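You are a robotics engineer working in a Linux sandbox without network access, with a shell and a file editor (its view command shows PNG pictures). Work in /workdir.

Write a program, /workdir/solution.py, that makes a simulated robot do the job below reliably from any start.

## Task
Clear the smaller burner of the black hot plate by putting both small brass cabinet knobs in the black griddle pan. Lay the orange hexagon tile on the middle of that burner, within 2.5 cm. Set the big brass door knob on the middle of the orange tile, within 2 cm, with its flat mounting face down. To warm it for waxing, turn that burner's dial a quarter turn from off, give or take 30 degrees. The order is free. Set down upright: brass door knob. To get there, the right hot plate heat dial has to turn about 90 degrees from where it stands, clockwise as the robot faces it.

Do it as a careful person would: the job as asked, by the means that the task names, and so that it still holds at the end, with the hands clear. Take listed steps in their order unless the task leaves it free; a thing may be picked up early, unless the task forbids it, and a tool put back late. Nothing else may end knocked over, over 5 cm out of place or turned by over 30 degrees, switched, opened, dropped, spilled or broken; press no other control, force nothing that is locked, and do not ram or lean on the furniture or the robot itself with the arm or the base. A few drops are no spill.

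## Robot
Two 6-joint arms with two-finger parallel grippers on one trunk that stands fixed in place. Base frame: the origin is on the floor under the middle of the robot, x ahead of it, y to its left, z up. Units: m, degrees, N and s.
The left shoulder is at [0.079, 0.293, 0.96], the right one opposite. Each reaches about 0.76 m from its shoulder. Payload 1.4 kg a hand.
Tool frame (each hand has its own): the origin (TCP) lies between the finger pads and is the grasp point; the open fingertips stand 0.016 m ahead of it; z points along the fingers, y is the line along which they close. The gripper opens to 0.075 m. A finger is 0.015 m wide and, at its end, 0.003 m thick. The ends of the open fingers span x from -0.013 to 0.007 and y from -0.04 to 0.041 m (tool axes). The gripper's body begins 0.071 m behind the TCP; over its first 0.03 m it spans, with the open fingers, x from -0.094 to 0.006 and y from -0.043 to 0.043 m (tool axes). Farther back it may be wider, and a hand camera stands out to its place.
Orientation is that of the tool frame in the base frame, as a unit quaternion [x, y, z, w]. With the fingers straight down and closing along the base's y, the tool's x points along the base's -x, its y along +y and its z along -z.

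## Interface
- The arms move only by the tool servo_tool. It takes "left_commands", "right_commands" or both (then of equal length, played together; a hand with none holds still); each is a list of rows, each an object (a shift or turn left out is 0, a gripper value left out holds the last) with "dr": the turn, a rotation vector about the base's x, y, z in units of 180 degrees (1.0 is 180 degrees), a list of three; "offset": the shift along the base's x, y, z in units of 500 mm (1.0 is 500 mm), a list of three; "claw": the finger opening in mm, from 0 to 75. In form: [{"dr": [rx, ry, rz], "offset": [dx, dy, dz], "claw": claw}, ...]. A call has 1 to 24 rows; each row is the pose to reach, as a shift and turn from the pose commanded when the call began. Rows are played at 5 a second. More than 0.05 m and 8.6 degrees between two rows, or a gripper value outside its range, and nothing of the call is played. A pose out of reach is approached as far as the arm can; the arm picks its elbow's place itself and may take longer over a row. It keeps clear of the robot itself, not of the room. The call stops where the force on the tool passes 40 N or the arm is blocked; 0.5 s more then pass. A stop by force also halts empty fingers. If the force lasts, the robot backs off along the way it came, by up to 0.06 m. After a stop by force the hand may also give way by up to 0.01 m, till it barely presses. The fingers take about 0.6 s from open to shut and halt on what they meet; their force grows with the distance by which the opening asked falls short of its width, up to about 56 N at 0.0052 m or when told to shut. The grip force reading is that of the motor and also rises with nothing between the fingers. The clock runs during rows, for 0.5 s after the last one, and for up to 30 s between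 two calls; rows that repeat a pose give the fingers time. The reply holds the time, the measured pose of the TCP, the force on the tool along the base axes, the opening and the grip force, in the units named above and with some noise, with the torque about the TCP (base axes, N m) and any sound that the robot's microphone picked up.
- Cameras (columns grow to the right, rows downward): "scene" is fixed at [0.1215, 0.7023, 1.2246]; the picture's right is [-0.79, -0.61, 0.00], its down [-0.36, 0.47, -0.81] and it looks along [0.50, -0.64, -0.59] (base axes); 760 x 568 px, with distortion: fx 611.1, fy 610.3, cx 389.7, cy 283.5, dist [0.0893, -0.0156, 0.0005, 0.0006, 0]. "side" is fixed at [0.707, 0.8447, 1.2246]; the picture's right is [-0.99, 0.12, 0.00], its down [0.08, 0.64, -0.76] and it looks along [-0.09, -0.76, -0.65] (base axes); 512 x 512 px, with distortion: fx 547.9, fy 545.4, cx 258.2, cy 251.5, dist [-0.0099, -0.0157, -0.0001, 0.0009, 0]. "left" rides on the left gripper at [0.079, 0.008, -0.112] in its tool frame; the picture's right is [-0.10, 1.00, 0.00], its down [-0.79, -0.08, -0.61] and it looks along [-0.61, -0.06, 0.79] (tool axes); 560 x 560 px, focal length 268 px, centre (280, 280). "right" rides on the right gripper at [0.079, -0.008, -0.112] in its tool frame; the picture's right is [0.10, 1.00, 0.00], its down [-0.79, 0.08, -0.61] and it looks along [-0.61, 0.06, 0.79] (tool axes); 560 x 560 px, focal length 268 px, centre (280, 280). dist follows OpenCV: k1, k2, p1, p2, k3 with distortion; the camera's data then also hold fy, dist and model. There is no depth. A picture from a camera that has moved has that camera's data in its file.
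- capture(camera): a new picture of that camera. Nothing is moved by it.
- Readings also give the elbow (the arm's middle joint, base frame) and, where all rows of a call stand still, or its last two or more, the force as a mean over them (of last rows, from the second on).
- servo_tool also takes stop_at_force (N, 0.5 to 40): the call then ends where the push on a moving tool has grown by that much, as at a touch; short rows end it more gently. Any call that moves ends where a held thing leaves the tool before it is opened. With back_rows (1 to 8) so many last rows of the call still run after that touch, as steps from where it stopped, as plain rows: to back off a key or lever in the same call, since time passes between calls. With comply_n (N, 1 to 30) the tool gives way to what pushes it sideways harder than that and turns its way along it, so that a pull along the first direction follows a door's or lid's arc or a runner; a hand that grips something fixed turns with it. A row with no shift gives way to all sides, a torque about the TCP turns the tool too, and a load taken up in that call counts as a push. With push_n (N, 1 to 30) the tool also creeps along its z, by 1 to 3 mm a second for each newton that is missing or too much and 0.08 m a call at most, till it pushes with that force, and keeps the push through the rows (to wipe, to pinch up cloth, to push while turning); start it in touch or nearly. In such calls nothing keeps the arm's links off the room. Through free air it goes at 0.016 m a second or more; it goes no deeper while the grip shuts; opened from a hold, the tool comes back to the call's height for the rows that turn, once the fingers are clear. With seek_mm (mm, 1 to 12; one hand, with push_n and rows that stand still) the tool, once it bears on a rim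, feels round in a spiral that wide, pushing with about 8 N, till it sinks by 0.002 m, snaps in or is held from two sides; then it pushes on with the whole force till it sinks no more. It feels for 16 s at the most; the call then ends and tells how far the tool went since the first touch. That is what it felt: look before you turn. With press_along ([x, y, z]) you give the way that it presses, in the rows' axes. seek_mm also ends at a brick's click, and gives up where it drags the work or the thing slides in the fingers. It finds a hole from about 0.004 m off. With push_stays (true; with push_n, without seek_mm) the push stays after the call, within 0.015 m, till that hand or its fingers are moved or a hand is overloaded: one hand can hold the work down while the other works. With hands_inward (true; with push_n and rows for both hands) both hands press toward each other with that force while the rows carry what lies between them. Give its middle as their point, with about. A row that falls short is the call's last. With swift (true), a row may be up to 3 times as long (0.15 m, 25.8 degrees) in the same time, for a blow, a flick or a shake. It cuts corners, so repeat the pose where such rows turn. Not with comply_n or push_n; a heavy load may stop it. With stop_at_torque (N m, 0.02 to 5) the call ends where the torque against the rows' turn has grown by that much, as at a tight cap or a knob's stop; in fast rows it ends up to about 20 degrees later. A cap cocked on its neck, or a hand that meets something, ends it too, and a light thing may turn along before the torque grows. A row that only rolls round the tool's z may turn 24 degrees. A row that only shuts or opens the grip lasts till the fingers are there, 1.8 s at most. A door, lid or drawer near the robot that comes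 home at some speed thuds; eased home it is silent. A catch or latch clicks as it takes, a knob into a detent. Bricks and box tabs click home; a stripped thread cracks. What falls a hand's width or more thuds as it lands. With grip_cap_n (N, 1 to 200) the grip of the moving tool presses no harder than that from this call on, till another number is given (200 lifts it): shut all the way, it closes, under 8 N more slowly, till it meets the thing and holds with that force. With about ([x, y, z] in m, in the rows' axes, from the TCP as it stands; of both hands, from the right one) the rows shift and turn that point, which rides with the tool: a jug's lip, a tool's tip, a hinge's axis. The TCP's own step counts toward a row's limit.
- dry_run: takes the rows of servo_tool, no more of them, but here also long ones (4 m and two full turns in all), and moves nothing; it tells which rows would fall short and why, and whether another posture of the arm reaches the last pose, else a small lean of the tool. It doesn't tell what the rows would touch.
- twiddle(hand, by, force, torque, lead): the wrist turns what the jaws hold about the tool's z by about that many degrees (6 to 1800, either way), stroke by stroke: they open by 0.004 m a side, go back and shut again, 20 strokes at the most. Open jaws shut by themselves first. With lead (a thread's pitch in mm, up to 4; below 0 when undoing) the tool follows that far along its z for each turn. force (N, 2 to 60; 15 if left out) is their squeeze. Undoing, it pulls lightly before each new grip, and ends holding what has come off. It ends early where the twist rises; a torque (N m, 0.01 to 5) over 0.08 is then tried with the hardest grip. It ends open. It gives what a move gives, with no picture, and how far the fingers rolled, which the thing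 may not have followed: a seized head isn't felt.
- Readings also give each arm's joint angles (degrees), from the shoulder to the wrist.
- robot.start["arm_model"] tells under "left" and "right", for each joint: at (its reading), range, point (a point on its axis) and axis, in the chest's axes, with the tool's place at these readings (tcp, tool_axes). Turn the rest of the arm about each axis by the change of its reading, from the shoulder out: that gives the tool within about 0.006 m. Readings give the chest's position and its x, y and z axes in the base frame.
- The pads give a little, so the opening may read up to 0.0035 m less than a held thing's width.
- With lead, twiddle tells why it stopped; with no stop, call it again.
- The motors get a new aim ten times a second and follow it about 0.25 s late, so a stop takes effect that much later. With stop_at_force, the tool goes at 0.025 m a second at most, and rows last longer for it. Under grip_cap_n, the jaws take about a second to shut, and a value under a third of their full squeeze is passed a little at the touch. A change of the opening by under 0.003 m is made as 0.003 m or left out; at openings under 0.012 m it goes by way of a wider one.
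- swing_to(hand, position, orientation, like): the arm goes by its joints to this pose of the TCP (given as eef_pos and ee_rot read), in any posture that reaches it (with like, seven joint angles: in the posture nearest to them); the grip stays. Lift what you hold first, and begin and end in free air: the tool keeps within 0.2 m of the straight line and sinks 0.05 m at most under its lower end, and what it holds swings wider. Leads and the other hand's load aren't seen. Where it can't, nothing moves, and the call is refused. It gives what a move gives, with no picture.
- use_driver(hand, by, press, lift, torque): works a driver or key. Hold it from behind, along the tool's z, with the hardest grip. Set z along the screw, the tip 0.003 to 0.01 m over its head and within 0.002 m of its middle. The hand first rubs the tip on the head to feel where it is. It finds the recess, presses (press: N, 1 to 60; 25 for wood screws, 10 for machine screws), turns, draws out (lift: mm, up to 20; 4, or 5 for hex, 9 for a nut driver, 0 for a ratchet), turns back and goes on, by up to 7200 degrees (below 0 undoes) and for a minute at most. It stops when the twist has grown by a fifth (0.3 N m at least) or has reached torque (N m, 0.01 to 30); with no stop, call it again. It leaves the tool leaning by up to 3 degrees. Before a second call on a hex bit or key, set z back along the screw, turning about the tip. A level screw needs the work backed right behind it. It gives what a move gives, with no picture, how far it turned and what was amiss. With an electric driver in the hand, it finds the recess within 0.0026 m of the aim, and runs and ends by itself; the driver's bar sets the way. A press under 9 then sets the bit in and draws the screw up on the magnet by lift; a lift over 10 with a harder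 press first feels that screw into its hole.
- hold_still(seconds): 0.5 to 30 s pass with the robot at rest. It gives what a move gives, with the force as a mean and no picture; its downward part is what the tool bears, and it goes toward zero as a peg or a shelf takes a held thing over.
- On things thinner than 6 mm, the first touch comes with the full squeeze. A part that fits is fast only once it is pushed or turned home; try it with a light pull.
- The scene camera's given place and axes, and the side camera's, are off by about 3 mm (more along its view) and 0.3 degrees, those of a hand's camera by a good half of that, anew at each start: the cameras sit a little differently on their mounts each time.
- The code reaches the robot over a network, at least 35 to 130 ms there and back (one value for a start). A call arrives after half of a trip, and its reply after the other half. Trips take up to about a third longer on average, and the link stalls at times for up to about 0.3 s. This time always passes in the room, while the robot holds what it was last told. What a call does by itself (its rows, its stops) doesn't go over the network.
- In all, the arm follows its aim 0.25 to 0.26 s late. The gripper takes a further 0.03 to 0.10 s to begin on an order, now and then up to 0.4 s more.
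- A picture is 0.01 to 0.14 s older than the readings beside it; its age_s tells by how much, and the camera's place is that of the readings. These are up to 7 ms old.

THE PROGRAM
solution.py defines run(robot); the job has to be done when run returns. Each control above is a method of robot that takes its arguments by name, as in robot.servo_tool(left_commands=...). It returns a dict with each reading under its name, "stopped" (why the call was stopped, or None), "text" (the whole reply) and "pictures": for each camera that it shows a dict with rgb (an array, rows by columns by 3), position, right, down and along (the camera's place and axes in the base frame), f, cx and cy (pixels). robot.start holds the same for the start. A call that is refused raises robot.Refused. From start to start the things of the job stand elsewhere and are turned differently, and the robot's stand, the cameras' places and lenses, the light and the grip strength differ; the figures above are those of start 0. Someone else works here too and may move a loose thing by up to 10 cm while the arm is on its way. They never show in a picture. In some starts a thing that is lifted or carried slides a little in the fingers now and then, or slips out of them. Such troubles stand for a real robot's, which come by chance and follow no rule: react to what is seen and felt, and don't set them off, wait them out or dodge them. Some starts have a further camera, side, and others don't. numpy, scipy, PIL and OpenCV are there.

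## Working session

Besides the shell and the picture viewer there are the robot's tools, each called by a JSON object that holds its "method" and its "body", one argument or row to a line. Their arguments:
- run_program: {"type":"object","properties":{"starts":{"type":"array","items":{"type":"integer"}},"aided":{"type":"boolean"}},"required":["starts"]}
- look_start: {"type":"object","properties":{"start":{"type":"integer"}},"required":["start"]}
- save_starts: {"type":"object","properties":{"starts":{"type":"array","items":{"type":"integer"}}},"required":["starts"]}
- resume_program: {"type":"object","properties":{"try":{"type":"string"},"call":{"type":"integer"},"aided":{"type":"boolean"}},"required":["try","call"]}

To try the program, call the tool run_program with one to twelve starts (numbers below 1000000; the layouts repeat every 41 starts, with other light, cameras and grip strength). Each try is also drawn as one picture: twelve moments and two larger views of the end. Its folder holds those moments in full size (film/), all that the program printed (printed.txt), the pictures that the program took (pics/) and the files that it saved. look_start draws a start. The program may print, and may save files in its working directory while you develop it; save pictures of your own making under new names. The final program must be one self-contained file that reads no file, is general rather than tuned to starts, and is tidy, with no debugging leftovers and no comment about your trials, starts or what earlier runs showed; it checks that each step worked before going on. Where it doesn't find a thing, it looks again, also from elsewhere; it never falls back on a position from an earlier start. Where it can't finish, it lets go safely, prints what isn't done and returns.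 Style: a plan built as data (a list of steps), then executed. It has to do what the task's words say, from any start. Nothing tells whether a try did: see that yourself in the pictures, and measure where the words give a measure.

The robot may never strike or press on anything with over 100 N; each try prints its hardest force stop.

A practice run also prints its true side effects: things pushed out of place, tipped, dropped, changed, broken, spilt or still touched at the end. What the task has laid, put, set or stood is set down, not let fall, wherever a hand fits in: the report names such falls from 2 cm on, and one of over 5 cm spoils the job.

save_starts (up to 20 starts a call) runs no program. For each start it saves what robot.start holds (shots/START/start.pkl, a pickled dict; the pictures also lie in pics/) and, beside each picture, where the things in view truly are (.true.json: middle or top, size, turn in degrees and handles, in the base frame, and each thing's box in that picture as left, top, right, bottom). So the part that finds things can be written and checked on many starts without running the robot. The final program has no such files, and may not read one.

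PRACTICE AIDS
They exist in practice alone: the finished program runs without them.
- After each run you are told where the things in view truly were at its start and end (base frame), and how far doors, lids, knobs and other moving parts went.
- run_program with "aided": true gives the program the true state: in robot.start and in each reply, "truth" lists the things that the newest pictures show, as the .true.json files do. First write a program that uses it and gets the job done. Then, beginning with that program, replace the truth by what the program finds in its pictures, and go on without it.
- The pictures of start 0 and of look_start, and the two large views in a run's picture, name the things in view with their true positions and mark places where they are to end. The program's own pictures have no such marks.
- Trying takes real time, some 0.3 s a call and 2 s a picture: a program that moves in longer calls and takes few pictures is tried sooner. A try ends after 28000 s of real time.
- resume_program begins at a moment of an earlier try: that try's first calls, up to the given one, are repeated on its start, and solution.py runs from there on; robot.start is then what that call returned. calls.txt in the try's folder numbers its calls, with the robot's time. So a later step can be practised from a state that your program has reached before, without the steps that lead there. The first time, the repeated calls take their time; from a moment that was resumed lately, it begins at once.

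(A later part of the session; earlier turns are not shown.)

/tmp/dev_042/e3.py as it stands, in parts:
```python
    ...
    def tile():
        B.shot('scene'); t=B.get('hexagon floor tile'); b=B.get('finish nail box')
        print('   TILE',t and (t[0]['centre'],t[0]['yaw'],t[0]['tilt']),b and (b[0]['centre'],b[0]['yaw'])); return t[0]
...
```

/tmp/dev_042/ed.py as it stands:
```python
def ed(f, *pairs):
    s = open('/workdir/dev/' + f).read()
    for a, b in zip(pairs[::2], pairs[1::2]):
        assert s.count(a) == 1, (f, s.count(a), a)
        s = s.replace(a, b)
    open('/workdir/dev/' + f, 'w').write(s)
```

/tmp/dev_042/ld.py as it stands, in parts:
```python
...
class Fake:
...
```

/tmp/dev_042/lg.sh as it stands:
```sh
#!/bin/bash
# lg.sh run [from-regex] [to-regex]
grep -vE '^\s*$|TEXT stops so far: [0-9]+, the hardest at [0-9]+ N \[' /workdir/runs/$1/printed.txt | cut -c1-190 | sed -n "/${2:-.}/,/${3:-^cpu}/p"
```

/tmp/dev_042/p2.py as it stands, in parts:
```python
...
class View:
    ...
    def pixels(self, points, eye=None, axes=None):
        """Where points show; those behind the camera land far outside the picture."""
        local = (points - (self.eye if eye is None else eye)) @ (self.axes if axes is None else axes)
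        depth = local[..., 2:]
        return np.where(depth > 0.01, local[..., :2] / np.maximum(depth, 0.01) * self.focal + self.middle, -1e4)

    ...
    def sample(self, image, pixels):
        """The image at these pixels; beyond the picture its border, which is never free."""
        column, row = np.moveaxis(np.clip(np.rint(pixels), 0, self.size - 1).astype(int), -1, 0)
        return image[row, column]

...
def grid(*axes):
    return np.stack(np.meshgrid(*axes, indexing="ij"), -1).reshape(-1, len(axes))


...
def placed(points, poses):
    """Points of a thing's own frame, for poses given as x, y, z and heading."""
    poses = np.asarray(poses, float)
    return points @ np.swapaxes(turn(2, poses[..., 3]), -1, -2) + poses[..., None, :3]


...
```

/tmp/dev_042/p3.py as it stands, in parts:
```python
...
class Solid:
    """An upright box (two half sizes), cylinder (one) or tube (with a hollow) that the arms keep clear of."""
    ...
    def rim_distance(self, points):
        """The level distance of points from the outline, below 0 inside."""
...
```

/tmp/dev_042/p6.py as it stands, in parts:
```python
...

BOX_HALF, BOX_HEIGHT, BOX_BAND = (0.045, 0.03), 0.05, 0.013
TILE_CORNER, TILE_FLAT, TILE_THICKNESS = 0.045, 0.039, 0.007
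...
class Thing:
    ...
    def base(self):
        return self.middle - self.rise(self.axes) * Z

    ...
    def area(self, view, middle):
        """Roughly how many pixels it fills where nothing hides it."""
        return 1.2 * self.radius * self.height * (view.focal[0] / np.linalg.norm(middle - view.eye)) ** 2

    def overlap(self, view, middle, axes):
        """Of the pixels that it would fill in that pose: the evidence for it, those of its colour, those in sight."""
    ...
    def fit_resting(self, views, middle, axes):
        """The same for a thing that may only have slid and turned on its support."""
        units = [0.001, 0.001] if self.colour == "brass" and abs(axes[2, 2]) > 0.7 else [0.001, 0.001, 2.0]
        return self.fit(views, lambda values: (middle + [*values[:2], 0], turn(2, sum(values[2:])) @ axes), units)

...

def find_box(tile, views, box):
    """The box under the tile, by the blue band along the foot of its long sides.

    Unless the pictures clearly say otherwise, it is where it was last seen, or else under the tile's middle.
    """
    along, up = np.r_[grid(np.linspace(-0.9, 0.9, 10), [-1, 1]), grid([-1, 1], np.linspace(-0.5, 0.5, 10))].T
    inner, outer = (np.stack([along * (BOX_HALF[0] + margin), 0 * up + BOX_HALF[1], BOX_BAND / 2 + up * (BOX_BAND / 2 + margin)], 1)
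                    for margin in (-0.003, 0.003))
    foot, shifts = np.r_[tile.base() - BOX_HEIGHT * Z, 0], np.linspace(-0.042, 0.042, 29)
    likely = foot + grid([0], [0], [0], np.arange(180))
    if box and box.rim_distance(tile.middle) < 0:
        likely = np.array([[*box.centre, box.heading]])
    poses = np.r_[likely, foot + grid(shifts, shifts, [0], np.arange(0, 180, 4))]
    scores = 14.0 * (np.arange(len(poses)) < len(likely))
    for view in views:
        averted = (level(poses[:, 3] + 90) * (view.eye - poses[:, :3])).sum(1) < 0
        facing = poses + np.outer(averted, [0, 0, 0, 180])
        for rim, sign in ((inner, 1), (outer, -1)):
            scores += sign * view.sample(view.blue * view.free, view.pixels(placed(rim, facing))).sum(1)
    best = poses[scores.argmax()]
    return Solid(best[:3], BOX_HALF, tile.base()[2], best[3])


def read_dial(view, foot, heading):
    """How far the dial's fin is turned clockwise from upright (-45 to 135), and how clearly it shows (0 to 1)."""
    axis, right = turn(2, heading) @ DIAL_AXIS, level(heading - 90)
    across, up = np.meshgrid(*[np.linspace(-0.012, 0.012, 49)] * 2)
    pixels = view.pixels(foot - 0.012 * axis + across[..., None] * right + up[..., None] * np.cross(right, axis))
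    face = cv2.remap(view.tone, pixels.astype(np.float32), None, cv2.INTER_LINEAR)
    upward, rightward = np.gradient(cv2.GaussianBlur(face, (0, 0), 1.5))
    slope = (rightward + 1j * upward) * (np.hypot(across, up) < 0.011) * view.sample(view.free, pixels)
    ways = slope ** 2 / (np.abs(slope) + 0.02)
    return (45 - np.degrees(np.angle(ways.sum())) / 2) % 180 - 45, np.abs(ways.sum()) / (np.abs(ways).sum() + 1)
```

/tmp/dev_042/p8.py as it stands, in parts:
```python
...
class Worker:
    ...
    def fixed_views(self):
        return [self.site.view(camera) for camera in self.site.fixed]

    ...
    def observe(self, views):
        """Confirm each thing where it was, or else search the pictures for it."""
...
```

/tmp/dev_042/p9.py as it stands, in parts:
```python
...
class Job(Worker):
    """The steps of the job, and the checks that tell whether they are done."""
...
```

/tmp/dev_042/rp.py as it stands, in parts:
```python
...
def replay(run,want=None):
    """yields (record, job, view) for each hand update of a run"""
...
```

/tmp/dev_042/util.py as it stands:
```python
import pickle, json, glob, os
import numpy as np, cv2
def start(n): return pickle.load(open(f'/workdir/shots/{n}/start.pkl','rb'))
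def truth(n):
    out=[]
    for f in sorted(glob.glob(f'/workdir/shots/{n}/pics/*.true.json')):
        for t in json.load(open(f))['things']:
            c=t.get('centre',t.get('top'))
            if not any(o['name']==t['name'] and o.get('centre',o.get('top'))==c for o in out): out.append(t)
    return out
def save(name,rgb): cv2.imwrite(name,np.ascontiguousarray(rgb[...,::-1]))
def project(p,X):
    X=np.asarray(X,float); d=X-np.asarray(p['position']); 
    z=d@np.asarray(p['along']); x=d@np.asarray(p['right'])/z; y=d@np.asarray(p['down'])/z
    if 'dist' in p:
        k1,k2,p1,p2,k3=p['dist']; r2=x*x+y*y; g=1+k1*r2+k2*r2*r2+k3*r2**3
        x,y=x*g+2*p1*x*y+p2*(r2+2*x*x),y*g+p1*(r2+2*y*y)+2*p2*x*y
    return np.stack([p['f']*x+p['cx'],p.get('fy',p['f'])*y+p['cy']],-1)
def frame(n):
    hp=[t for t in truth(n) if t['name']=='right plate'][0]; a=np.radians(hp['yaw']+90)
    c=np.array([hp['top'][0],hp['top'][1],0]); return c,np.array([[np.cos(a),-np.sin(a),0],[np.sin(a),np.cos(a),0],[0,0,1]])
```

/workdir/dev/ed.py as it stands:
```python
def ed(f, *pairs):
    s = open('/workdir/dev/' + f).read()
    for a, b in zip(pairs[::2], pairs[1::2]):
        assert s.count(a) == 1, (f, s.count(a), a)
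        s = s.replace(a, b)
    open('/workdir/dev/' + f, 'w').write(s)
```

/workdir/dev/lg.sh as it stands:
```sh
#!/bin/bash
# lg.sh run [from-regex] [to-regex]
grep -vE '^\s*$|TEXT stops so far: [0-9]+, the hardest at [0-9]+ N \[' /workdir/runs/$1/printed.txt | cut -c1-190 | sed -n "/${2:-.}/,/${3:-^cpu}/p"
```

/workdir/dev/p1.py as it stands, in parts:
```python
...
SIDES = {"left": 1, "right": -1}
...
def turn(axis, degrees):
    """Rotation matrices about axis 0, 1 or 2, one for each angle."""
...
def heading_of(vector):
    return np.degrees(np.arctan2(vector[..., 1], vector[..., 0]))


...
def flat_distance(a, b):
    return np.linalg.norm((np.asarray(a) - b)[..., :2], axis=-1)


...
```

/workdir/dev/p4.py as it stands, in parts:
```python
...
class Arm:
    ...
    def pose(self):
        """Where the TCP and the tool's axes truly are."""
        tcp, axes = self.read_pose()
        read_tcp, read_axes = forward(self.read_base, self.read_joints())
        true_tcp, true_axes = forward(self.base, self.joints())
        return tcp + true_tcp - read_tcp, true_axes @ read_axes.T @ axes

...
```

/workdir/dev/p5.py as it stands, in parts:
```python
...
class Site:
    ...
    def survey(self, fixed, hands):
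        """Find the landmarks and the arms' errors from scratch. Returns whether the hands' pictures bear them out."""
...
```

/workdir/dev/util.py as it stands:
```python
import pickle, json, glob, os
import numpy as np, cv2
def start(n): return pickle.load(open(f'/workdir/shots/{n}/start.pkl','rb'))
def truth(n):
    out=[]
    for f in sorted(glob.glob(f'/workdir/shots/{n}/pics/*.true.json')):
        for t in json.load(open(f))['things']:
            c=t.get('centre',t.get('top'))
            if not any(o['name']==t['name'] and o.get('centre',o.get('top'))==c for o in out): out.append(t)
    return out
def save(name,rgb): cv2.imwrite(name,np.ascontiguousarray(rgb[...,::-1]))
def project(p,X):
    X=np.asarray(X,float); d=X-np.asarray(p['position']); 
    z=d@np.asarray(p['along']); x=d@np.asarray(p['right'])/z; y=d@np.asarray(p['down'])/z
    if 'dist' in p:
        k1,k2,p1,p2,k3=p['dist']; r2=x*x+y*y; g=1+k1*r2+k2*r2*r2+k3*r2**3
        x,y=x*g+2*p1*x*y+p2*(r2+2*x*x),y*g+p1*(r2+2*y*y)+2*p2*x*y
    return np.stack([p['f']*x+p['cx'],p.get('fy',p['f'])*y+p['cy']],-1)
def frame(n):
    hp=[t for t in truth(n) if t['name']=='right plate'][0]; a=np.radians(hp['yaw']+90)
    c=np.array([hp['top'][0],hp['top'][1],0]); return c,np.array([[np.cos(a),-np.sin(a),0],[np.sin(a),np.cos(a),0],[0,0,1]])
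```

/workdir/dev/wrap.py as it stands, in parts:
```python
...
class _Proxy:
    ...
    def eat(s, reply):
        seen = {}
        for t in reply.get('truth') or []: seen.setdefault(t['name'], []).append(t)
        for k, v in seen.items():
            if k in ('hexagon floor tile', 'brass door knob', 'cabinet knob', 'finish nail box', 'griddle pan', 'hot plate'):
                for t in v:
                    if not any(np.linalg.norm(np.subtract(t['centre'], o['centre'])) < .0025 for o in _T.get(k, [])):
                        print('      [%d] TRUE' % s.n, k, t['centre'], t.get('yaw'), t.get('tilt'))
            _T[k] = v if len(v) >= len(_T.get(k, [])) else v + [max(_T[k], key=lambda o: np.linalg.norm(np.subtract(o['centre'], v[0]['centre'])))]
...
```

View /workdir/dev/c1.png

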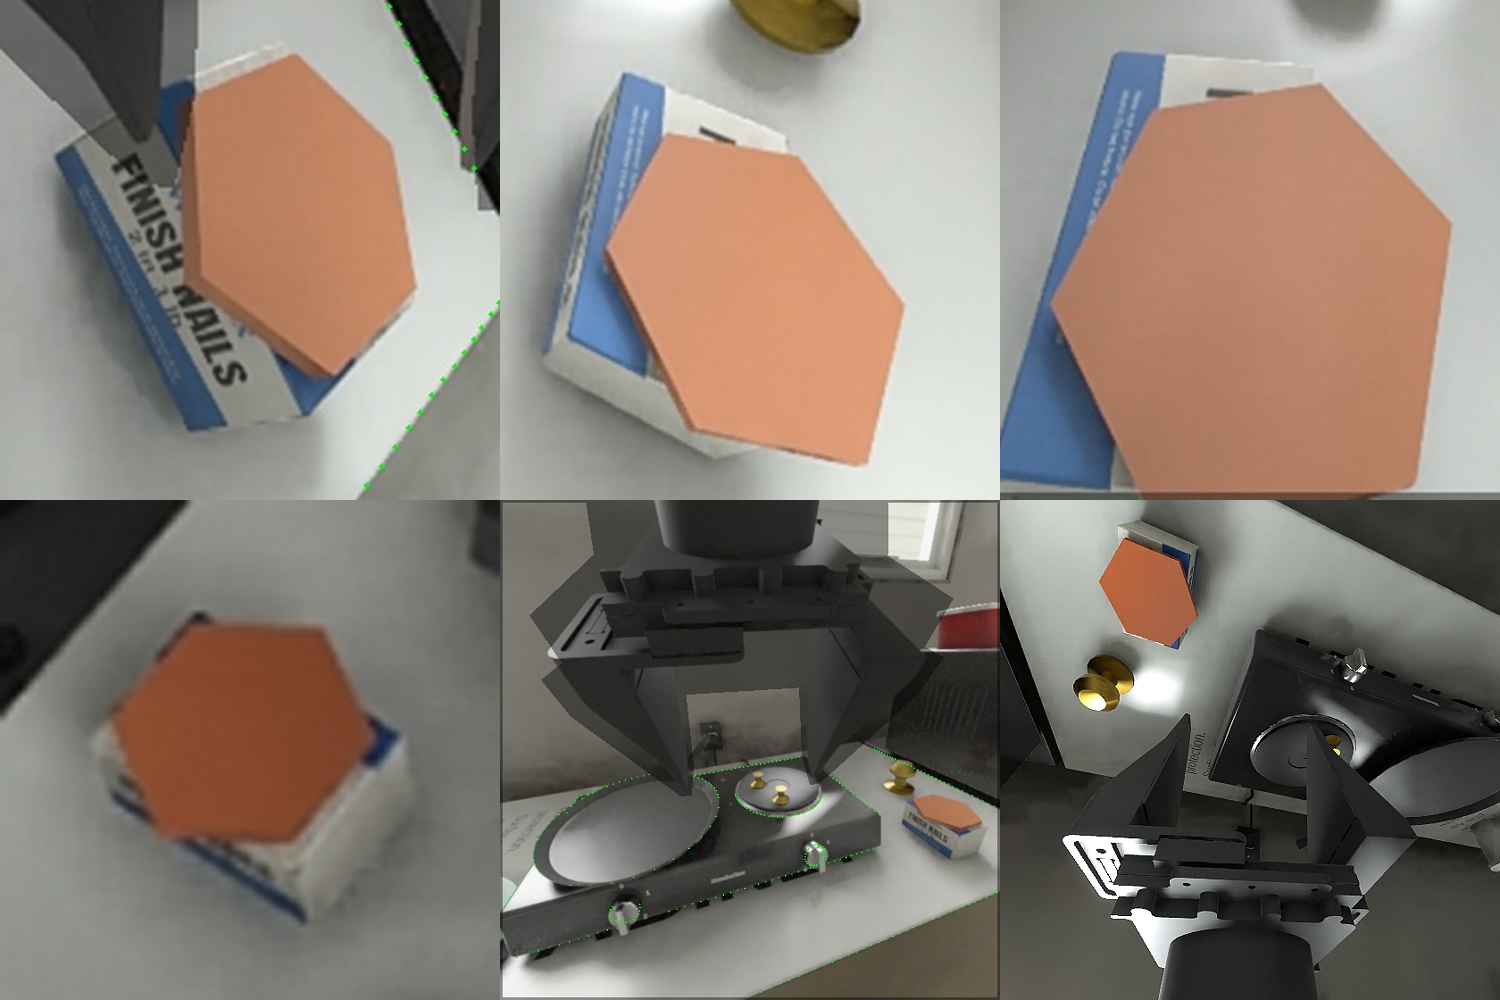

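```bash
cd /workdir/dev && for d in ../runs/0[2-4]*; do n=$(grep -c 'TEXT.*left the tool' $d/printed.txt); t=$(grep -E 'TRUE (brass door knob|cabinet knob)' $d/printed.txt | awk '$NF>25 {print $3 $4, $NF}' | sort | uniq | tr '\n' ';' | cut -c1-100); [ "$n" != 0 -o -n "$t" ] && echo "$(basename $d) $n $t"; done; ./lg.sh 042_start11 'Next: the door' | head -60; cat rp.py | head -40
```

```text
020_start12 1 
020_start3 1 
026_start1 1 
033_start21 1 
035_start105 2 
035_start107 1 
036_start83 1 
042_start103 1 
042_start11 2 
042_start18 1 
042_start28 2 
042_start36 2 
Next: the door knob upright on the tile's middle
   [100] travel right c0.8 h19 p28 i0 err [ 2.  -1.1  2.3]
   [101] aim door knob e[ 0.5 -0.1 -0. ] shift [ 0.5 -1.4 -0.1] off [ 0.2  0.1  0.1  1.4  0.6 -0.1]
   [103] aim door knob e[ 0.5 -0.  -0. ] shift [ 1.1 -2.3  1.4] off [ 0.2 -0.   0.1  1.3  0.7 -0.2]
   [105] settle [-0.2 -1.   0.6] sag [-0.  -0.2  0.3 -0.3  0.   0.1]
   [106] grip [68.   6.5] 0.0693 err [ 0.2 -0.6 -0.2] F [1.0, -0.2, -1.7]
   [106] settle [-0.2  0.   0.3] sag [-0.  -0.2  0.3 -0.3  0.   0.1]
   [107] grip [64.   6.5] 0.0651 err [ 0.2 -0.5 -0.2] F [0.0, -0.4, -1.7]
   [108] grip [60.   6.5] 0.0615 err [ 0.1 -0.2 -0.2] F [0.2, 0.7, -0.3]
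   [109] grip [56.   6.5] 0.0615 err [ 0.1 -0.2 -0.2] F [0.0, -0.4, -1.0]
   [110] grip [  0. 200.] 0.0612 err [ 0.2 -0.4 -0.1] F [1.8, 0.5, 0.0]
   [111] took door knob [ 7.3 -0.   9.3] w 0.0612 err [-2.1 -0.2 -1.3]
      [112] TEXT heard: thud | stopped in row 7 (right hand): the held thing left the tool; the commanded pose is now the measured one [0.1, 80.1, 0.0, 95.0, -60.5, 72.3, -9.1] [0.6162, -0.2
Trouble: the right arm was stopped: stopped in row 7 (right hand): the held thing left the tool; the commanded pose is now the measured one
   [115] travel right c0.0 h21 p70 i312 err [0.2 1.1 0.2]
      [116] TRUE brass door knob [0.613, -0.286, 0.472] -25.0 0
   [116] update 0.63 True [ 0.2  0.   0.3  0.5  1.  -0.4]
   [118] observe ['right', 'scene', 'side'] tile e[0.5 0.2 0.5] door e[1.7 0.2 0. ] firs e[ 0.7  2.1 -0. ] seco e[ 1.4  0.7 -0. ]
Next: the door knob upright on the tile's middle
   [119] travel right c0.8 h1 p28 i0 err [ 0.3 -1.6 -0.3]
   [120] aim door knob e[ 1.7  0.2 -0. ] shift [-0.3 -2.  -0.9] off [ 0.5  0.   0.1  1.3  0.9 -0. ]
   [122] aim door knob e[ 1.7  0.2 -0. ] shift [ 0.2 -2.5 -0. ] off [ 0.4  0.   0.1  1.3  1.  -0.1]
   [123] settle [0.7 0.3 0.4] sag [ 0.1 -0.2  0.2 -0.3  0.2 -0.3]
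   [124] grip [68.   6.5] 0.0675 err [-0.4  0.7 -0.6] F [-0.3, 0.5, -0.6]
   [124] settle [ 0.4 -0.7  0.6] sag [ 0.1 -0.2  0.2 -0.3  0.2 -0.3]
   [125] grip [64.   6.5] 0.0636 err [-2.9  1.1 -2.9] F [1.3, -0.6, -2.0]
   [126] grip [60.   6.5] 0.0597 err [-2.9  1.  -2.9] F [-0.3, 0.0, 1.3]
   [127] grip [56.   6.5] 0.0582 err [-2.9  1.1 -2.9] F [0.4, 0.5, -0.3]
   [128] grip [52.   6.5] 0.0582 err [-2.9  1.1 -2.9] F [-0.7, -0.1, -0.6]
   [131] grip [75.] 0.075 err [ 1.  -0.2  1.7] F [-0.1, 0.7, 0.8]
   [133] dragged door knob e[-20.3  -0.4  -0. ]
      [134] TRUE brass door knob [0.593, -0.287, 0.472] -21.0 0
   [136] observe ['right', 'scene', 'side'] tile e[-1.1 -1.3  0.5] door e[ 1.1 -1.4  0. ] firs e[ 0.5  1.6 -0. ] seco e[ 0.8  1.2 -0. ]
Next: the door knob upright on the tile's middle
   [137] travel right c0.8 h1 p28 i0 err [-0.3 -0.7  0.1]
   [138] aim door knob e[ 1.1 -1.4 -0. ] shift [0.2 0.  0.5] off [ 0.4 -0.  -0.   1.4  1.1  0. ]
   [140] aim door knob e[ 1.2 -1.4 -0. ] shift [0.2 1.5 2.5] off [ 0.5 -0.1 -0.1  1.2  0.9  0.3]
   [142] settle [-0.4 -0.4  0.3] sag [ 0.  -0.3  0.2 -0.5  0.  -0.3]
   [143] grip [68.   6.5] 0.069 err [ 0.7  0.6 -0. ] F [1.0, 0.1, -0.5]
   [143] settle [-0.7 -0.5  0. ] sag [ 0.  -0.3  0.2 -0.5  0.  -0.3]
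   [144] grip [64.   6.5] 0.063 err [ 0.7  0.3 -0. ] F [-1.2, -0.8, 0.2]
   [145] grip [60.   6.5] 0.06 err [ 0.7  0.1 -0. ] F [0.0, -0.3, -0.7]
   [146] grip [56.   6.5] 0.0573 err [0.7 0.2 0.1] F [0.4, 0.7, 0.0]
   [147] grip [52.   6.5] 0.0573 err [0.7 0.2 0.1] F [-0.3, 0.6, 0.0]
   [150] grip [75.] 0.075 err [1.2 0.8 0.3] F [0.1, -1.0, 0.5]
   [152] dragged door knob e[-14.  -17.3  -0. ]
      [153] TRUE brass door knob [0.578, -0.303, 0.472] -21.0 0
   [155] observe ['right', 'scene', 'side'] tile e[-0.9  0.8  0.5] door e[2.2 0.3 0. ] firs e[ 0.2  1.7 -0. ] seco e[ 0.9  1.3 -0. ]
Next: the door knob upright on the tile's middle
   [156] travel right c0.8 h0 p28 i0 err [ 0.2 -0.2  1.9]
   [157] aim door knob e[ 2.2  0.3 -0. ] shift [3.  2.6 6.9] off [ 0.7 -0.2 -0.2  0.8  0.7  0.4]
   [159] aim door knob e[ 2.1  0.3 -0. ] shift [0.2 0.5 2. ] off [ 0.6 -0.1 -0.1  1.1  0.9  0.2]
   [161] settle [-0.6 -0.2  0. ] sag [ 0.  -0.2  0.1 -0.7  0.1  0. ]
   [162] grip [68.   6.5] 0.069 err [ 0.7  0.5 -0.1] F [-0.3, -0.2, -2.0]
   [162] settle [-1.  -0.3 -0.3] sag [ 0.  -0.2  0.1 -0.7  0.1  0. ]
   [163] grip [64.   6.5] 0.0651 err [ 0.7  0.3 -0.1] F [0.9, 0.0, -1.8]
   [164] grip [60.   6.5] 0.0609 err [ 0.7  0.6 -0.1] F [0.0, 0.0, -0.7]
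   [165] grip [56.   6.5] 0.0576 err [ 0.7  0.4 -0. ] F [-0.1, -0.3, 0.7]
   [166] grip [52.   6.5] 0.0576 err [ 0.7  0.4 -0. ] F [0.5, 0.0, -0.4]
   [169] grip [75.] 0.075 err [ 1.   0.5 -0.1] F [0.6, -0.3, 0.2]
from ld import *
import json
def pic(run,name):
    p=json.load(open(f'/workdir/runs/{run}/pics/{name}.json')); p['rgb']=cv2.imread(f'/workdir/runs/{run}/pics/{name}.png')[...,::-1]; return p
def hand_reply(base,side,p):
    """a reply with the arm where that picture was taken"""
    r=dict(base); p0=base['pictures'][side]; R0=Rotation.from_quat(base[side+'_ee_rot']).as_matrix(); t0=np.array(base[side+'_eef_pos'])
    A=lambda p: Rotation.from_matrix(np.transpose([p['right'],p['down'],p['along']])).as_matrix()
    R=A(p)@A(p0).T@R0; t=p['position']-R@R0.T@(p0['position']-t0); q=inverse(arm_base(side),t,R,np.zeros(6))[0]; m=-SIDES[side]
    r[side+'_eef_pos']=t; r[side+'_ee_rot']=Rotation.from_matrix(R).as_quat(); r[side+'_joint angles']=[m*q[0],q[1],0,q[2]+WRIST_KINK,q[3],90+m*q[4],m*q[5]]
    r['pictures']={side:p}; return r
import pickle,re
def replay(run,want=None):
    """yields (record, job, view) for each hand update of a run"""
    run=os.path.basename(glob.glob('/workdir/runs/'+run+'*')[0]); U=pickle.load(open(f'/workdir/runs/{run}/upd.pkl','rb'))
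    P={s:[(os.path.basename(f)[:-5],json.load(open(f))) for f in sorted(glob.glob(f'/workdir/runs/{run}/pics/*_{s}.json')) if 'true' not in f] for s in SIDES}
    class R: start=dict(U[0]['replies']['left'],pictures={c:pic(run,'000_'+c) for c in('scene','side','left','right') if os.path.exists(f'/workdir/runs/{run}/pics/000_{c}.png')})
    job=Job(R); at={s:0 for s in SIDES}
    for u in U:
        s=u['side']; rep=u['replies'][s]; cam=np.array(rep[s+'_eef_pos'])+Rotation.from_quat(rep[s+'_ee_rot']).apply([.079,.008*SIDES[s],-.112])
        k=next((i for i in range(at[s]+1,len(P[s])) if np.linalg.norm(P[s][i][1]['position']-cam)<.004),None)
        if k is None: continue
        at[s]=k
        if want and not want(u): continue
        for a in job.arms: a.reply=u['replies'][a.side]
        job.site.adopt(np.r_[u['values'],np.zeros(51)][:51],FIRST_SPREAD.copy(),[]); p=pic(run,P[s][k][0]); v=job.site.view(s,{'pictures':{s:p}}); v.picture=p; yield u,job,v
def logged(run,word):
    return {int(m[1]):m[2] for m in re.finditer(r'\[(\d+)\] '+word+' (.*)',open(glob.glob('/workdir/runs/'+run+'*')[0]+'/printed.txt').read())}
```

```bash
cd /workdir/dev && ./lg.sh 042_start11 'Next: the door' | tail -22; for r in 020_start12 020_start3 026_start1 033_start21 035_start105 035_start107 036_start83; do echo == $r; grep -B4 -A6 'TEXT.*left the tool' ../runs/$r/printed.txt | cut -c1-170; done
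```

```text
Next: the door knob upright on the tile's middle
   [212] travel right c0.6 h14 p32 i0 err [ 0.2 -1.5  1. ]
   [213] aim door knob e[ 1.7 -1.  -0. ] shift [0. 0. 0.] off [ 0.6 -0.  -0.2  1.3  0.9  0.1]
   [215] aim door knob e[ 1.7 -1.  -0. ] shift [ 0.3 -0.5  1. ] off [ 0.6 -0.  -0.2  1.2  1.   0. ]
   [216] settle [-0.5 -0.7  0.9] sag [ 0.1 -0.3  0.3 -0.7  0.1  0.2]
   [217] grip [68.   6.5] 0.0693 err [-0.1  0.4 -1. ] F [0.3, -0.2, -1.2]
   [217] settle [ 0.1 -0.4  1. ] sag [ 0.1 -0.3  0.3 -0.7  0.1  0.2]
   [218] grip [64.   6.5] 0.0651 err [-0.1  0.7 -1. ] F [0.6, -0.8, -0.3]
   [219] grip [60.   6.5] 0.0612 err [-0.1  0.8 -1. ] F [-0.1, -0.3, 0.0]
   [220] grip [56.   6.5] 0.0612 err [-0.1  0.8 -1. ] F [0.6, -0.4, 1.1]
   [221] grip [  0. 200.] 0.0606 err [-0.1  0.6 -1. ] F [0.9, 0.2, -0.2]
   [222] took door knob [ 6.  -0.   9.9] w 0.0606 err [-1.5 -0.3 -0.6]
      [223] TEXT stopped in row 5 (right hand): the held thing left the tool; the commanded pose is now the measured one [-6.9, 77.4, 0.0, 115.7, -71.9, 71.7, -11.1] [0.5211, -0.3115, 0.607]
Trouble: the right arm was stopped: stopped in row 5 (right hand): the held thing left the tool; the commanded pose is now the measured one
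   [226] travel right c0.0 h21 p70 i312 err [-0.9  2.3 -4.1]
      [227] TRUE brass door knob [0.521, -0.301, 0.472] -7.0 0
   [227] update 0.62 True [ 0.5 -0.1  0.1  0.7  1.1 -0.1]
   [229] observe ['right', 'scene', 'side'] tile e[1.  0.4 0.5] door e[0.7 0.3 0. ] firs e[ 0.6  1.8 -0. ] seco e[ 1.4  0.9 -0. ]
   [230] travel right c1.5 h30 p90 i1 err [ 1.3 -2.  -3. ]
   [232] observe ['scene', 'side'] tile e[0.  0.4 0.5] door e[ 0.2 -0.2  0. ] firs e[ 0.6  1.8 -0. ] seco e[ 0.9  0.9 -0. ]
Not done: the door knob upright on the tile's middle; the dial a quarter turn from off
cpu 110
== 020_start12
   [111] settle [ 0.4  0.7 -0.6] sag [ 0.  -0.3  0.2  0.3  0.  -0.1]
   [112] settle [ 0.3 -1.3  0.7] sag [-0.  -0.5  0.3  0.6  0.1 -0.1]
   [114] grip (0,) 0.0063 err [0.3 0.4 3.8] F [-0.9, 1.1, -2.8]
   [115] took tile [-21.2   0.   36.4] w 0.0059 err [-0.2  1.7 -0.6]
      [116] TEXT stopped in row 5 (left hand): the held thing left the tool; the commanded pose is now the measured one [48.3, 90.5, 0.0, 103.1, -77.2, 106.2, 99.8] [0.40
Trouble: the left arm was stopped: stopped in row 5 (left hand): the held thing left the tool; the commanded pose is now the measured one
   [119] travel left c0.0 h-7 p70 i312 err [2.9 1.9 2.6]
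      [120] TRUE hexagon floor tile [0.361, -0.096, 0.443] 159.0 0
   [120] update 0.66 True [ 0.5  0.9 -2.1  2.   1.1 -0.3]
   [122] observe ['left', 'scene', 'side'] tile e[-2.6 -0.9  0.5] door e[-0.3 -0.4  0. ] firs e[ 0.3 -0.4 -0. ] seco e[ 0.6  0.1 -0. ]
Next: the tile on the burner
== 020_start3
   [217] travel left c0.9 h19 p23 i132 err [-0.6  2.2  1. ]
   [220] dial [24.4 54.6] 210.0
   [221] settle [0.1 0.3 0.4] sag [-0.1 -0.1 -0.2  0.3 -0.3  0.1]
   [223] grip (0,) 0.032 err [-0.3 -2.8 -0.5] F [-1.7, 0.7, 3.5]
      [224] TEXT stopped in row 10 (left hand): the held thing left the tool; the commanded pose is now the measured one [42.8, 110.8, 0.0, 68.4, -47.0, 143.3, -17.3] [0.
Trouble: the left arm was stopped: stopped in row 10 (left hand): the held thing left the tool; the commanded pose is now the measured one
   [225] grip (0.0338,) 0.0337 err [0.6 0.7 0.9] F [0.1, -0.4, 0.8]
   [228] travel left c0.0 h-11 p70 i312 err [-0.4  1.   1.1]
   [229] update 0.63 True [ 1.7  1.6 -2.   3.   2.7 -3.6]
   [231] observe ['left', 'scene', 'side'] tile e[-2.1 -0.3 -0.4] door e[-1.1  0.2 -0.9] firs e[ 0.   0.7 -0. ] seco e[ 0.8  1.  -0. ]
Next: the dial a quarter turn from off
== 026_start1
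   [29] settle [-0.3  0.4 -0.5] sag [ 0.1 -0.2  0.  -0.2  0.  -0. ]
   [30] grip (0, 6) 0.032 err [-0.1 -0.6  0.7] F [1.8, 2.3, -2.5]
   [31] grip (0, 18) 0.0287 err [ 0.  -0.5  0.8] F [1.1, 0.1, 0.4]
   [32] took first cabinet knob [ 0.5  0.  10. ] w 0.0271 err [-0.2  0.   0.8]
      [33] TEXT stopped in row 6 (left hand): the held thing left the tool; the commanded pose is now the measured one [6.4, 67.2, 0.0, 109.6, -31.2, 90.9, 1.8] [0.4942, 
Trouble: the left arm was stopped: stopped in row 6 (left hand): the held thing left the tool; the commanded pose is now the measured one
   [36] travel left c0.0 h-5 p80 i322 err [-0.4  0.6  1.8]
      [37] TRUE cabinet knob [0.493, 0.219, 0.527] -123.0 0
   [37] update 0.56 True [ 1.2  0.6 -0.5 -0.7  0.   1.7]
   [39] observe ['left', 'scene', 'side'] tile e[ 0.1 -1.4  0.7] door e[-0.9 -1.3  0. ] firs e[ 1.6 -1.   0.5] seco e[ 0.9 -0.8  0.5]
Next: one cabinet knob in the pan
== 033_start21
   [14] settle [ 0.6  1.1 -0.2] sag [ 0.1  0.1 -0.3  0.2 -0.  -0.2]
   [15] grip (np.float64(0.036), 6.5) 0.0369 err [ 1.1 -0.5  1.5] F [-1.6, 0.1, 0.4]
   [17] settle [-0.2  0.4 -1.3] sag [ 0.1  0.1 -0.4  0.3 -0.  -0.2]
   [18] grip (np.float64(0.032), 6.5) 0.0329 err [ 0.  -0.5  0.5] F [-4.9, 2.7, 4.5]
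      [19] TEXT stopped in row 4 (left hand): the held thing left the tool; the commanded pose is now the measured one [32.5, 103.0, 0.0, 41.4, -14.3, 89.9, 0.1] [0.5863,
Trouble: the left arm was stopped: stopped in row 4 (left hand): the held thing left the tool; the commanded pose is now the measured one
   [20] grip (0.0476,) 0.0477 err [ 0.1 -0.1  0.1] F [-0.4, -0.1, 0.6]
   [23] travel left c0.0 h-27 p70 i312 err [-0.3 -0.1 -0.9]
   [24] update 0.67 True [ 0.6  2.1 -2.6  4.4 -0.3 -0.2]
   [26] observe ['left', 'scene', 'side'] tile e[-0.4  1.9  1.6] door e[1.  1.2 0. ] firs e[1.  1.  0.5] seco e[0.5 1.3 0.5]
Next: one cabinet knob in the pan
== 035_start105
   [52] grip [28.   6.5] 0.0292 err [-0.8  0.9 -0.7] F [1.0, -0.7, -0.6]
   [53] grip [24.   6.5] 0.0292 err [-0.8  0.9 -0.7] F [1.4, -1.4, 0.1]
   [54] grip [ 0. 18.] 0.0288 err [-0.9  0.9 -0.7] F [2.4, -1.5, -0.3]
   [55] took first cabinet knob [-2.5 -0.   9.9] w 0.0288 err [-1.8  1.9 -1.7]
      [56] TEXT stopped in row 6 (left hand): the held thing left the tool; the commanded pose is now the measured one [35.6, 73.1, 0.0, 97.8, -22.3, 91.3, 0.9] [0.4344, 
Trouble: the left arm was stopped: stopped in row 6 (left hand): the held thing left the tool; the commanded pose is now the measured one
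   [59] travel left c0.0 h-30 p70 i312 err [-1.  -0.3 -0.3]
      [60] TRUE cabinet knob [0.45, 0.029, 0.452] -125.0 0
   [60] update 0.69 True [ 0.5  0.1  0.2 -2.4  1.5  0.7]
   [62] observe ['left', 'scene', 'side'] tile e[ 0.7 -0.6  0.4] door e[0.9 0.2 0. ] firs e[0.4 0.  0.5] seco e[ 0.6 -0.4  0.5]
Next: one cabinet knob in the pan
--
   [70] grip [28.   6.5] 0.0294 err [0.5 0.  0.6] F [0.2, -0.7, -0.5]
   [71] grip [24.   6.5] 0.0294 err [0.5 0.  0.6] F [-1.1, 0.3, -0.5]
   [72] grip [ 0. 18.] 0.0292 err [0.5 0.  0.6] F [1.1, -0.5, 1.0]
   [73] took first cabinet knob [ 0.1 -0.  10. ] w 0.0292 err [-1.5  0.8 -1.8]
      [74] TEXT stopped in row 15 (left hand): the held thing left the tool; the commanded pose is now the measured one [19.3, 84.6, 0.0, 63.6, -0.7, 91.4, 0.8] [0.585, 0
Trouble: the left arm was stopped: stopped in row 15 (left hand): the held thing left the tool; the commanded pose is now the measured one
   [77] travel left c0.0 h-30 p70 i312 err [-0.2 -0.   0.5]
      [78] TRUE cabinet knob [0.575, 0.11, 0.532] -107.0 0
   [78] update 0.70 True [ 0.8  0.1  0.  -2.2  1.5  0.7]
   [80] observe ['left', 'scene', 'side'] tile e[ 0.5 -1.1  0.3] door e[1.2 1.3 0. ] firs e[ 0.2  0.2 -0. ] seco e[0.4 0.2 0.5]
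Next: both cabinet knobs in the pan
== 035_start107
   [15] settle [ 0.3  0.4 -0.1] sag [ 0.1  0.1 -0.4  0.1 -0.2  0. ]
   [16] grip [36.   6.5] 0.0371 err [ 0.5 -0.7  0.7] F [6.2, -1.3, -5.6]
   [16] settle [-0.5  0.7 -0.7] sag [ 0.1  0.1 -0.4  0.1 -0.2  0. ]
   [17] grip [32.   6.5] 0.0311 err [1.  1.2 0.5] F [1.4, -1.1, 0.0]
      [18] TEXT stopped in row 4 (left hand): the held thing left the tool; the commanded pose is now the measured one [17.4, 93.0, 0.0, 58.1, -4.8, 88.3, 0.7] [0.5844, 0
Trouble: the left arm was stopped: stopped in row 4 (left hand): the held thing left the tool; the commanded pose is now the measured one
   [19] grip [48.] 0.0479 err [-0.2  0.5 -0.5] F [-0.2, 0.3, 0.5]
   [22] travel left c0.0 h-11 p70 i312 err [-0.7  0.9  0.4]
   [23] update 0.59 True [-0.6 -0.   0.7 -1.4 -1.7  0.3]
   [25] observe ['left', 'scene', 'side'] tile e[-0.2 -1.   0.8] door e[ 0.8 -0.4  0. ] firs e[ 0.6 -0.2  0.5] seco e[0.2 0.3 0.5]
Next: one cabinet knob in the pan
== 036_start83
   [20] settle [-0.9  0.5  0.1] sag [ 0.  -0.  -0.1 -0.2 -0.2  0.2]
   [21] grip [36.   6.5] 0.0371 err [-0.5 -0.2 -0.2] F [0.1, 0.0, -0.6]
   [21] settle [0.3 0.2 0.2] sag [ 0.  -0.  -0.1 -0.2 -0.2  0.2]
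   [22] grip [32.   6.5] 0.0331 err [-0.5  0.2 -0.2] F [0.7, 0.8, -0.5]
      [23] TEXT stopped in row 4 (left hand): the held thing left the tool; the commanded pose is now the measured one [10.4, 77.8, 0.0, 106.2, -33.8, 90.1, 0.3] [0.4554,
Trouble: the left arm was stopped: stopped in row 4 (left hand): the held thing left the tool; the commanded pose is now the measured one
   [24] grip [48.1] 0.0481 err [-0.2 -0.1 -0. ] F [1.0, -0.3, 0.0]
   [27] travel left c0.0 h-6 p80 i322 err [-0.5  0.5 -0.5]
   [28] update 0.62 True [ 0.  -0.1  0.  -0.2  0.1  0.6]
   [30] observe ['left', 'scene', 'side'] tile e[ 1.1 -0.4  0.4] door e[-0.6  1.2  0. ] firs e[-0.   0.5  0.5] seco e[1.1 0.4 0.5]
Next: one cabinet knob in the pan
```

```bash
cd /workdir/dev && cat > e.py <<'E'
from ed import ed
s=open('p6.py').read()
old=s[s.index('def find_box'):s.index('def read_dial')]
ed('p6.py', old, '''def find_box(tile, views, box):
    """The box under the tile, by the blue bands along the foot of its long sides and along one edge of its top.

    As far as the pictures don't say otherwise, it is where it was last seen, or else under the tile's middle.
    """
    along, across = grid(np.linspace(-0.95, 0.95, 16) * BOX_HALF[0], np.linspace(0.15, 0.85, 3)).T
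    bands = [(np.outer(along, X) + side * BOX_HALF[1] * Y + np.outer(across, BOX_BAND * BOX_HEIGHT * Z), side * Y) for side in (1, -1)]
    bands.append((np.outer(along, X) + np.outer(1 - 2 * BOX_BAND * across, BOX_HALF[1] * Y) + BOX_HEIGHT * Z, Z))
    foot = tile.base() - BOX_HEIGHT * Z
    last = box if box and box.rim_distance(tile.middle) < 0 else None

    def scores(poses):
        total = -4 * flat_distance(poses, (last.centre if last else foot) @ np.eye(3, 4))
        if last:
            total -= 0.1 * np.abs(np.sin(np.radians(poses[:, 3] - last.heading)))
        for view in views:
            evidence = cv2.GaussianBlur((1.4 * view.blue - 0.4 * view.plain) * view.free, (0, 0), 0.7)
            sight = (view.eye - foot) / np.linalg.norm(view.eye - foot)
            for points, normal in bands:
                facing = np.maximum(turn(2, poses[:, 3]) @ normal @ sight, 0)
                total += facing * view.sample(evidence, view.pixels(placed(points, poses))).mean(1)
        return total

    poses = np.r_[foot, 0] + grid(*[np.linspace(-0.042, 0.042, 15)] * 2, [0], np.arange(0, 360, 8))
    poses = poses[np.argsort(-scores(poses))[:6], None] + grid(*[np.linspace(-0.004, 0.004, 9)] * 2, [0], np.linspace(-6, 6, 9))
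    best = max(zip(scores(poses.reshape(-1, 4)), poses.reshape(-1, 4)), key=lambda pair: pair[0])[1]
    return Solid(best[:3], BOX_HALF, tile.base()[2], best[3])


''', 'BOX_HALF, BOX_HEIGHT, BOX_BAND = (0.045, 0.03), 0.05, 0.013', 'BOX_HALF, BOX_HEIGHT, BOX_BAND = (0.045, 0.03), 0.05, 0.28')
E
cp p6.py /tmp/p6_old.py; python e.py && cat > t60.py <<'E'
from rp import *
import re
old={}; exec(open('/tmp/p6_old.py').read(), dict(globals()), old)
src=open('/tmp/p6_old.py').read(); G=dict(globals()); exec(src,G); find_box_old=G['find_box']
for run in sys.argv[1:]:
    run=os.path.basename(glob.glob('/workdir/runs/'+run+'*')[0]); txt=open(f'/workdir/runs/{run}/printed.txt').read()
    def T(name,n):
        m=[x for x in re.finditer(r'\[(\d+)\] TRUE '+name+r' (\[.*?\]) (\S+)',txt) if int(x[1])<=n][-1]; return np.array(eval(m[2])),float(m[3])
    out=[]
    for u,job,v in replay(run):
        tc,ty=T('hexagon floor tile',u['n']); bc,by=T('finish nail box',u['n'])
        if abs(tc[2]-.493)>.002: continue
        t=job.tile; t.middle=np.r_[tc[:2],job.site.pose('plate')[2]+.0535]; t.axes=turn(2,ty+30)
        if t.overlap(v,t.middle,t.axes)[2]<.4*t.area(v,t.middle): continue
        (t.middle,t.axes),_=t.fit_resting([v],t.middle,t.axes)
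        r=[]
        for f in (find_box_old,find_box):
            t0=time.time(); b=f(t,[v],None); e=((b.centre-t.middle)-(bc-tc))@turn(2,by); r.append('%3d %3d %3d'%(e[0]*1e3,e[1]*1e3,(b.heading-by+90)%180-90))
        print(run,u['n'],v.camera,'off %2d'%(flat_distance(tc,bc)*1e3),'| old',r[0],'| new',r[1],'%.1fs'%(time.time()-t0),flush=True)
E
OMP_NUM_THREADS=1 python t60.py 042_start28 042_start0 042_start36 042_start6 2>&1 | head -100
```

```text
042_start28 12 left off  0 | old   0   0   0 | new   0   2   3 0.2s
042_start28 29 right off  0 | old   0   0   0 | new   0   0   0 0.1s
042_start28 45 right off  0 | old   0   0   0 | new   0   0   0 0.2s
042_start28 97 right off  0 | old   0   0   0 | new   0   0   0 0.1s
042_start28 106 right off 19 | old   8  17  20 | new   0  -1  -1 0.1s
042_start28 110 right off 19 | old   8  17 -87 | new   0  -2   0 0.1s
042_start28 119 right off 19 | old   8  17  20 | new   0  -1   0 0.1s
042_start28 123 right off 19 | old   8  17 -86 | new   0  -2  -1 0.1s
042_start28 132 right off 19 | old   8  17  18 | new   1  -1   0 0.2s
042_start28 136 right off 19 | old   8  17 -86 | new   0  -2   0 0.2s
042_start28 144 right off 19 | old   8  17  35 | new   1  -1   0 0.2s
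042_start28 148 right off 19 | old   8  17 -86 | new   0  -2   0 0.2s
042_start28 159 right off 19 | old   8  17  18 | new   2   0   0 0.1s
042_start28 163 right off 19 | old   8  17 -85 | new   0  -1  -1 0.1s
042_start28 174 right off 19 | old   8  17  17 | new   1   0   0 0.2s
042_start28 178 right off 19 | old   8  17 -87 | new   0   0   0 0.2s
042_start28 185 right off 16 | old -16  -4  17 | new   2  -3  -1 0.2s
042_start28 189 right off 16 | old   9  12  16 | new  -2   0   4 0.2s
042_start28 199 right off 11 | old  10  -4  22 | new  -1  -4  -5 0.2s
042_start28 203 right off 11 | old  10  -4  82 | new   0  -1  -1 0.1s
042_start28 214 right off 11 | old  10  -4  59 | new   0  -1   0 0.1s
042_start0 11 left off  0 | old   0   0   1 | new  -1   2   2 0.1s
042_start0 15 left off  0 | old   0   0  -6 | new   0   2   1 0.1s
042_start0 17 left off  0 | old   0   0  15 | new   1   1   5 0.1s
042_start0 22 left off  0 | old   0   0   1 | new   1   2   3 0.1s
042_start0 54 left off  0 | old   0   0  -3 | new   0   0  -3 0.1s
042_start0 103 right off  0 | old   0   0 -82 | new   2   0  -1 0.2s
042_start0 110 right off 27 | old  27   1   0 | new   2   0   0 0.2s
042_start0 115 right off 27 | old  27   1   0 | new   4   4   3 0.1s
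042_start36 12 left off  0 | old   0   0  -2 | new   0   2   1 0.1s
042_start36 29 right off  0 | old   0   0  79 | new   0   0   0 0.2s
042_start36 56 right off  0 | old   0   0  80 | new   0   0   0 0.1s
042_start36 72 right off  0 | old   0   0  57 | new   0   0   0 0.1s
042_start36 99 right off  0 | old   0   0 -75 | new   1  -1   0 0.2s
042_start36 105 right off 25 | old  25   1  45 | new  -1   0   0 0.1s
042_start36 109 right off 25 | old  25   1  45 | new   4  -3  -4 0.1s
042_start6 11 left off  0 | old   0   0  -1 | new  -1   2   0 0.1s
042_start6 15 left off  0 | old   0   0  10 | new  -1   4  10 0.1s
042_start6 17 left off  0 | old   0   0  14 | new   0   1  12 0.2s
042_start6 45 right off  0 | old   0   0  -1 | new   2  -1   0 0.1s
042_start6 72 right off  0 | old   0   0 -84 | new   0   0   0 0.1s
042_start6 78 right off 18 | old  18   1   0 | new   1   0   0 0.2s
042_start6 82 right off 18 | old  18   1   0 | new   3   0   0 0.1s
042_start6 91 right off 24 | old  24   0   0 | new   2  -1  -1 0.1s
042_start6 96 right off 24 | old  24   0   0 | new  24   0   0 0.1s
```

```bash
cd /workdir/dev && cat > t61.py <<'E'
from ld import *
for n in eval(sys.argv[1]):
    r=Fake(n,side=n%2==0); j=Job(r); S=j.site; fixed=j.fixed_views(); hands=[S.view(s) for s in SIDES]
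    ok=S.survey(fixed,hands); j.observe(hands+fixed); c,R=frame(n); h=heading_of(R[:,0])
    if j.box is None: print(n,ok,'no box'); continue
    e=(j.box.centre-j.tile.middle)@R; print(n,ok,len(fixed),e[:2]*1e3,round((j.box.heading-h+180)%360-180),flush=True)
E
(OMP_NUM_THREADS=1 python t61.py "range(0,20)" > o1.txt 2>&1 &) ; OMP_NUM_THREADS=1 python t61.py "range(20,41)" > o2.txt 2>&1; sleep 5; paste o1.txt o2.txt
```

```text
0 True 2 [ 1. -1.] 2	20 True 2 [0. 0.] 0
1 True 1 [0. 0.] 1	21 True 1 [ 0. -2.] 0
2 True 2 [ 0. -1.] 2	22 True 2 [ 1. -1.] 2
3 True 1 [ 0. -2.] 2	23 True 1 [-1. -2.] 3
4 True 2 [ 1. -1.] 0	24 True 2 [ 1. -1.] 0
5 True 1 [ 1. -2.] 2	25 True 1 [-1. -2.] 0
6 True 2 [1. 0.] 2	26 True 2 [ 0. -1.] 2
7 True 1 [0. 0.] 0	27 True 1 [ 0. -1.] 0
8 True 2 [ 1. -1.] 2	28 True 2 [ 1.4 -1.4] 3
9 True 1 [ 0. -1.] 0	29 True 1 [ 1. -1.] 2
10 True 2 [ 1. -1.] 2	30 True 2 [ 1. -3.] 2
11 True 1 [ 0. -1.] 2	31 True 1 [-1. -2.] 2
12 True 2 [ 0. -1.] 0	32 True 2 [1. 0.] 4
13 True 1 [ 0. -1.] 2	33 True 1 [ 0. -1.] 2
14 True 2 [0. 0.] 2	34 True 2 [ 2. -1.] 4
15 True 1 [ 1. -2.] 3	35 True 1 [ 1. -1.] 2
16 True 2 [ 1. -1.] 2	36 True 2 [ 0.7 -2.1] 2
17 True 1 [ 0. -1.] 0	37 True 1 [ 1. -1.] 2
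18 True 2 [ 1. -1.] 2	38 True 2 [ 1. -2.] 4
19 True 1 [ 1. -1.] 2	39 True 1 [ 1. -1.] 2
	40 True 2 [ 1. -1.] 2
```

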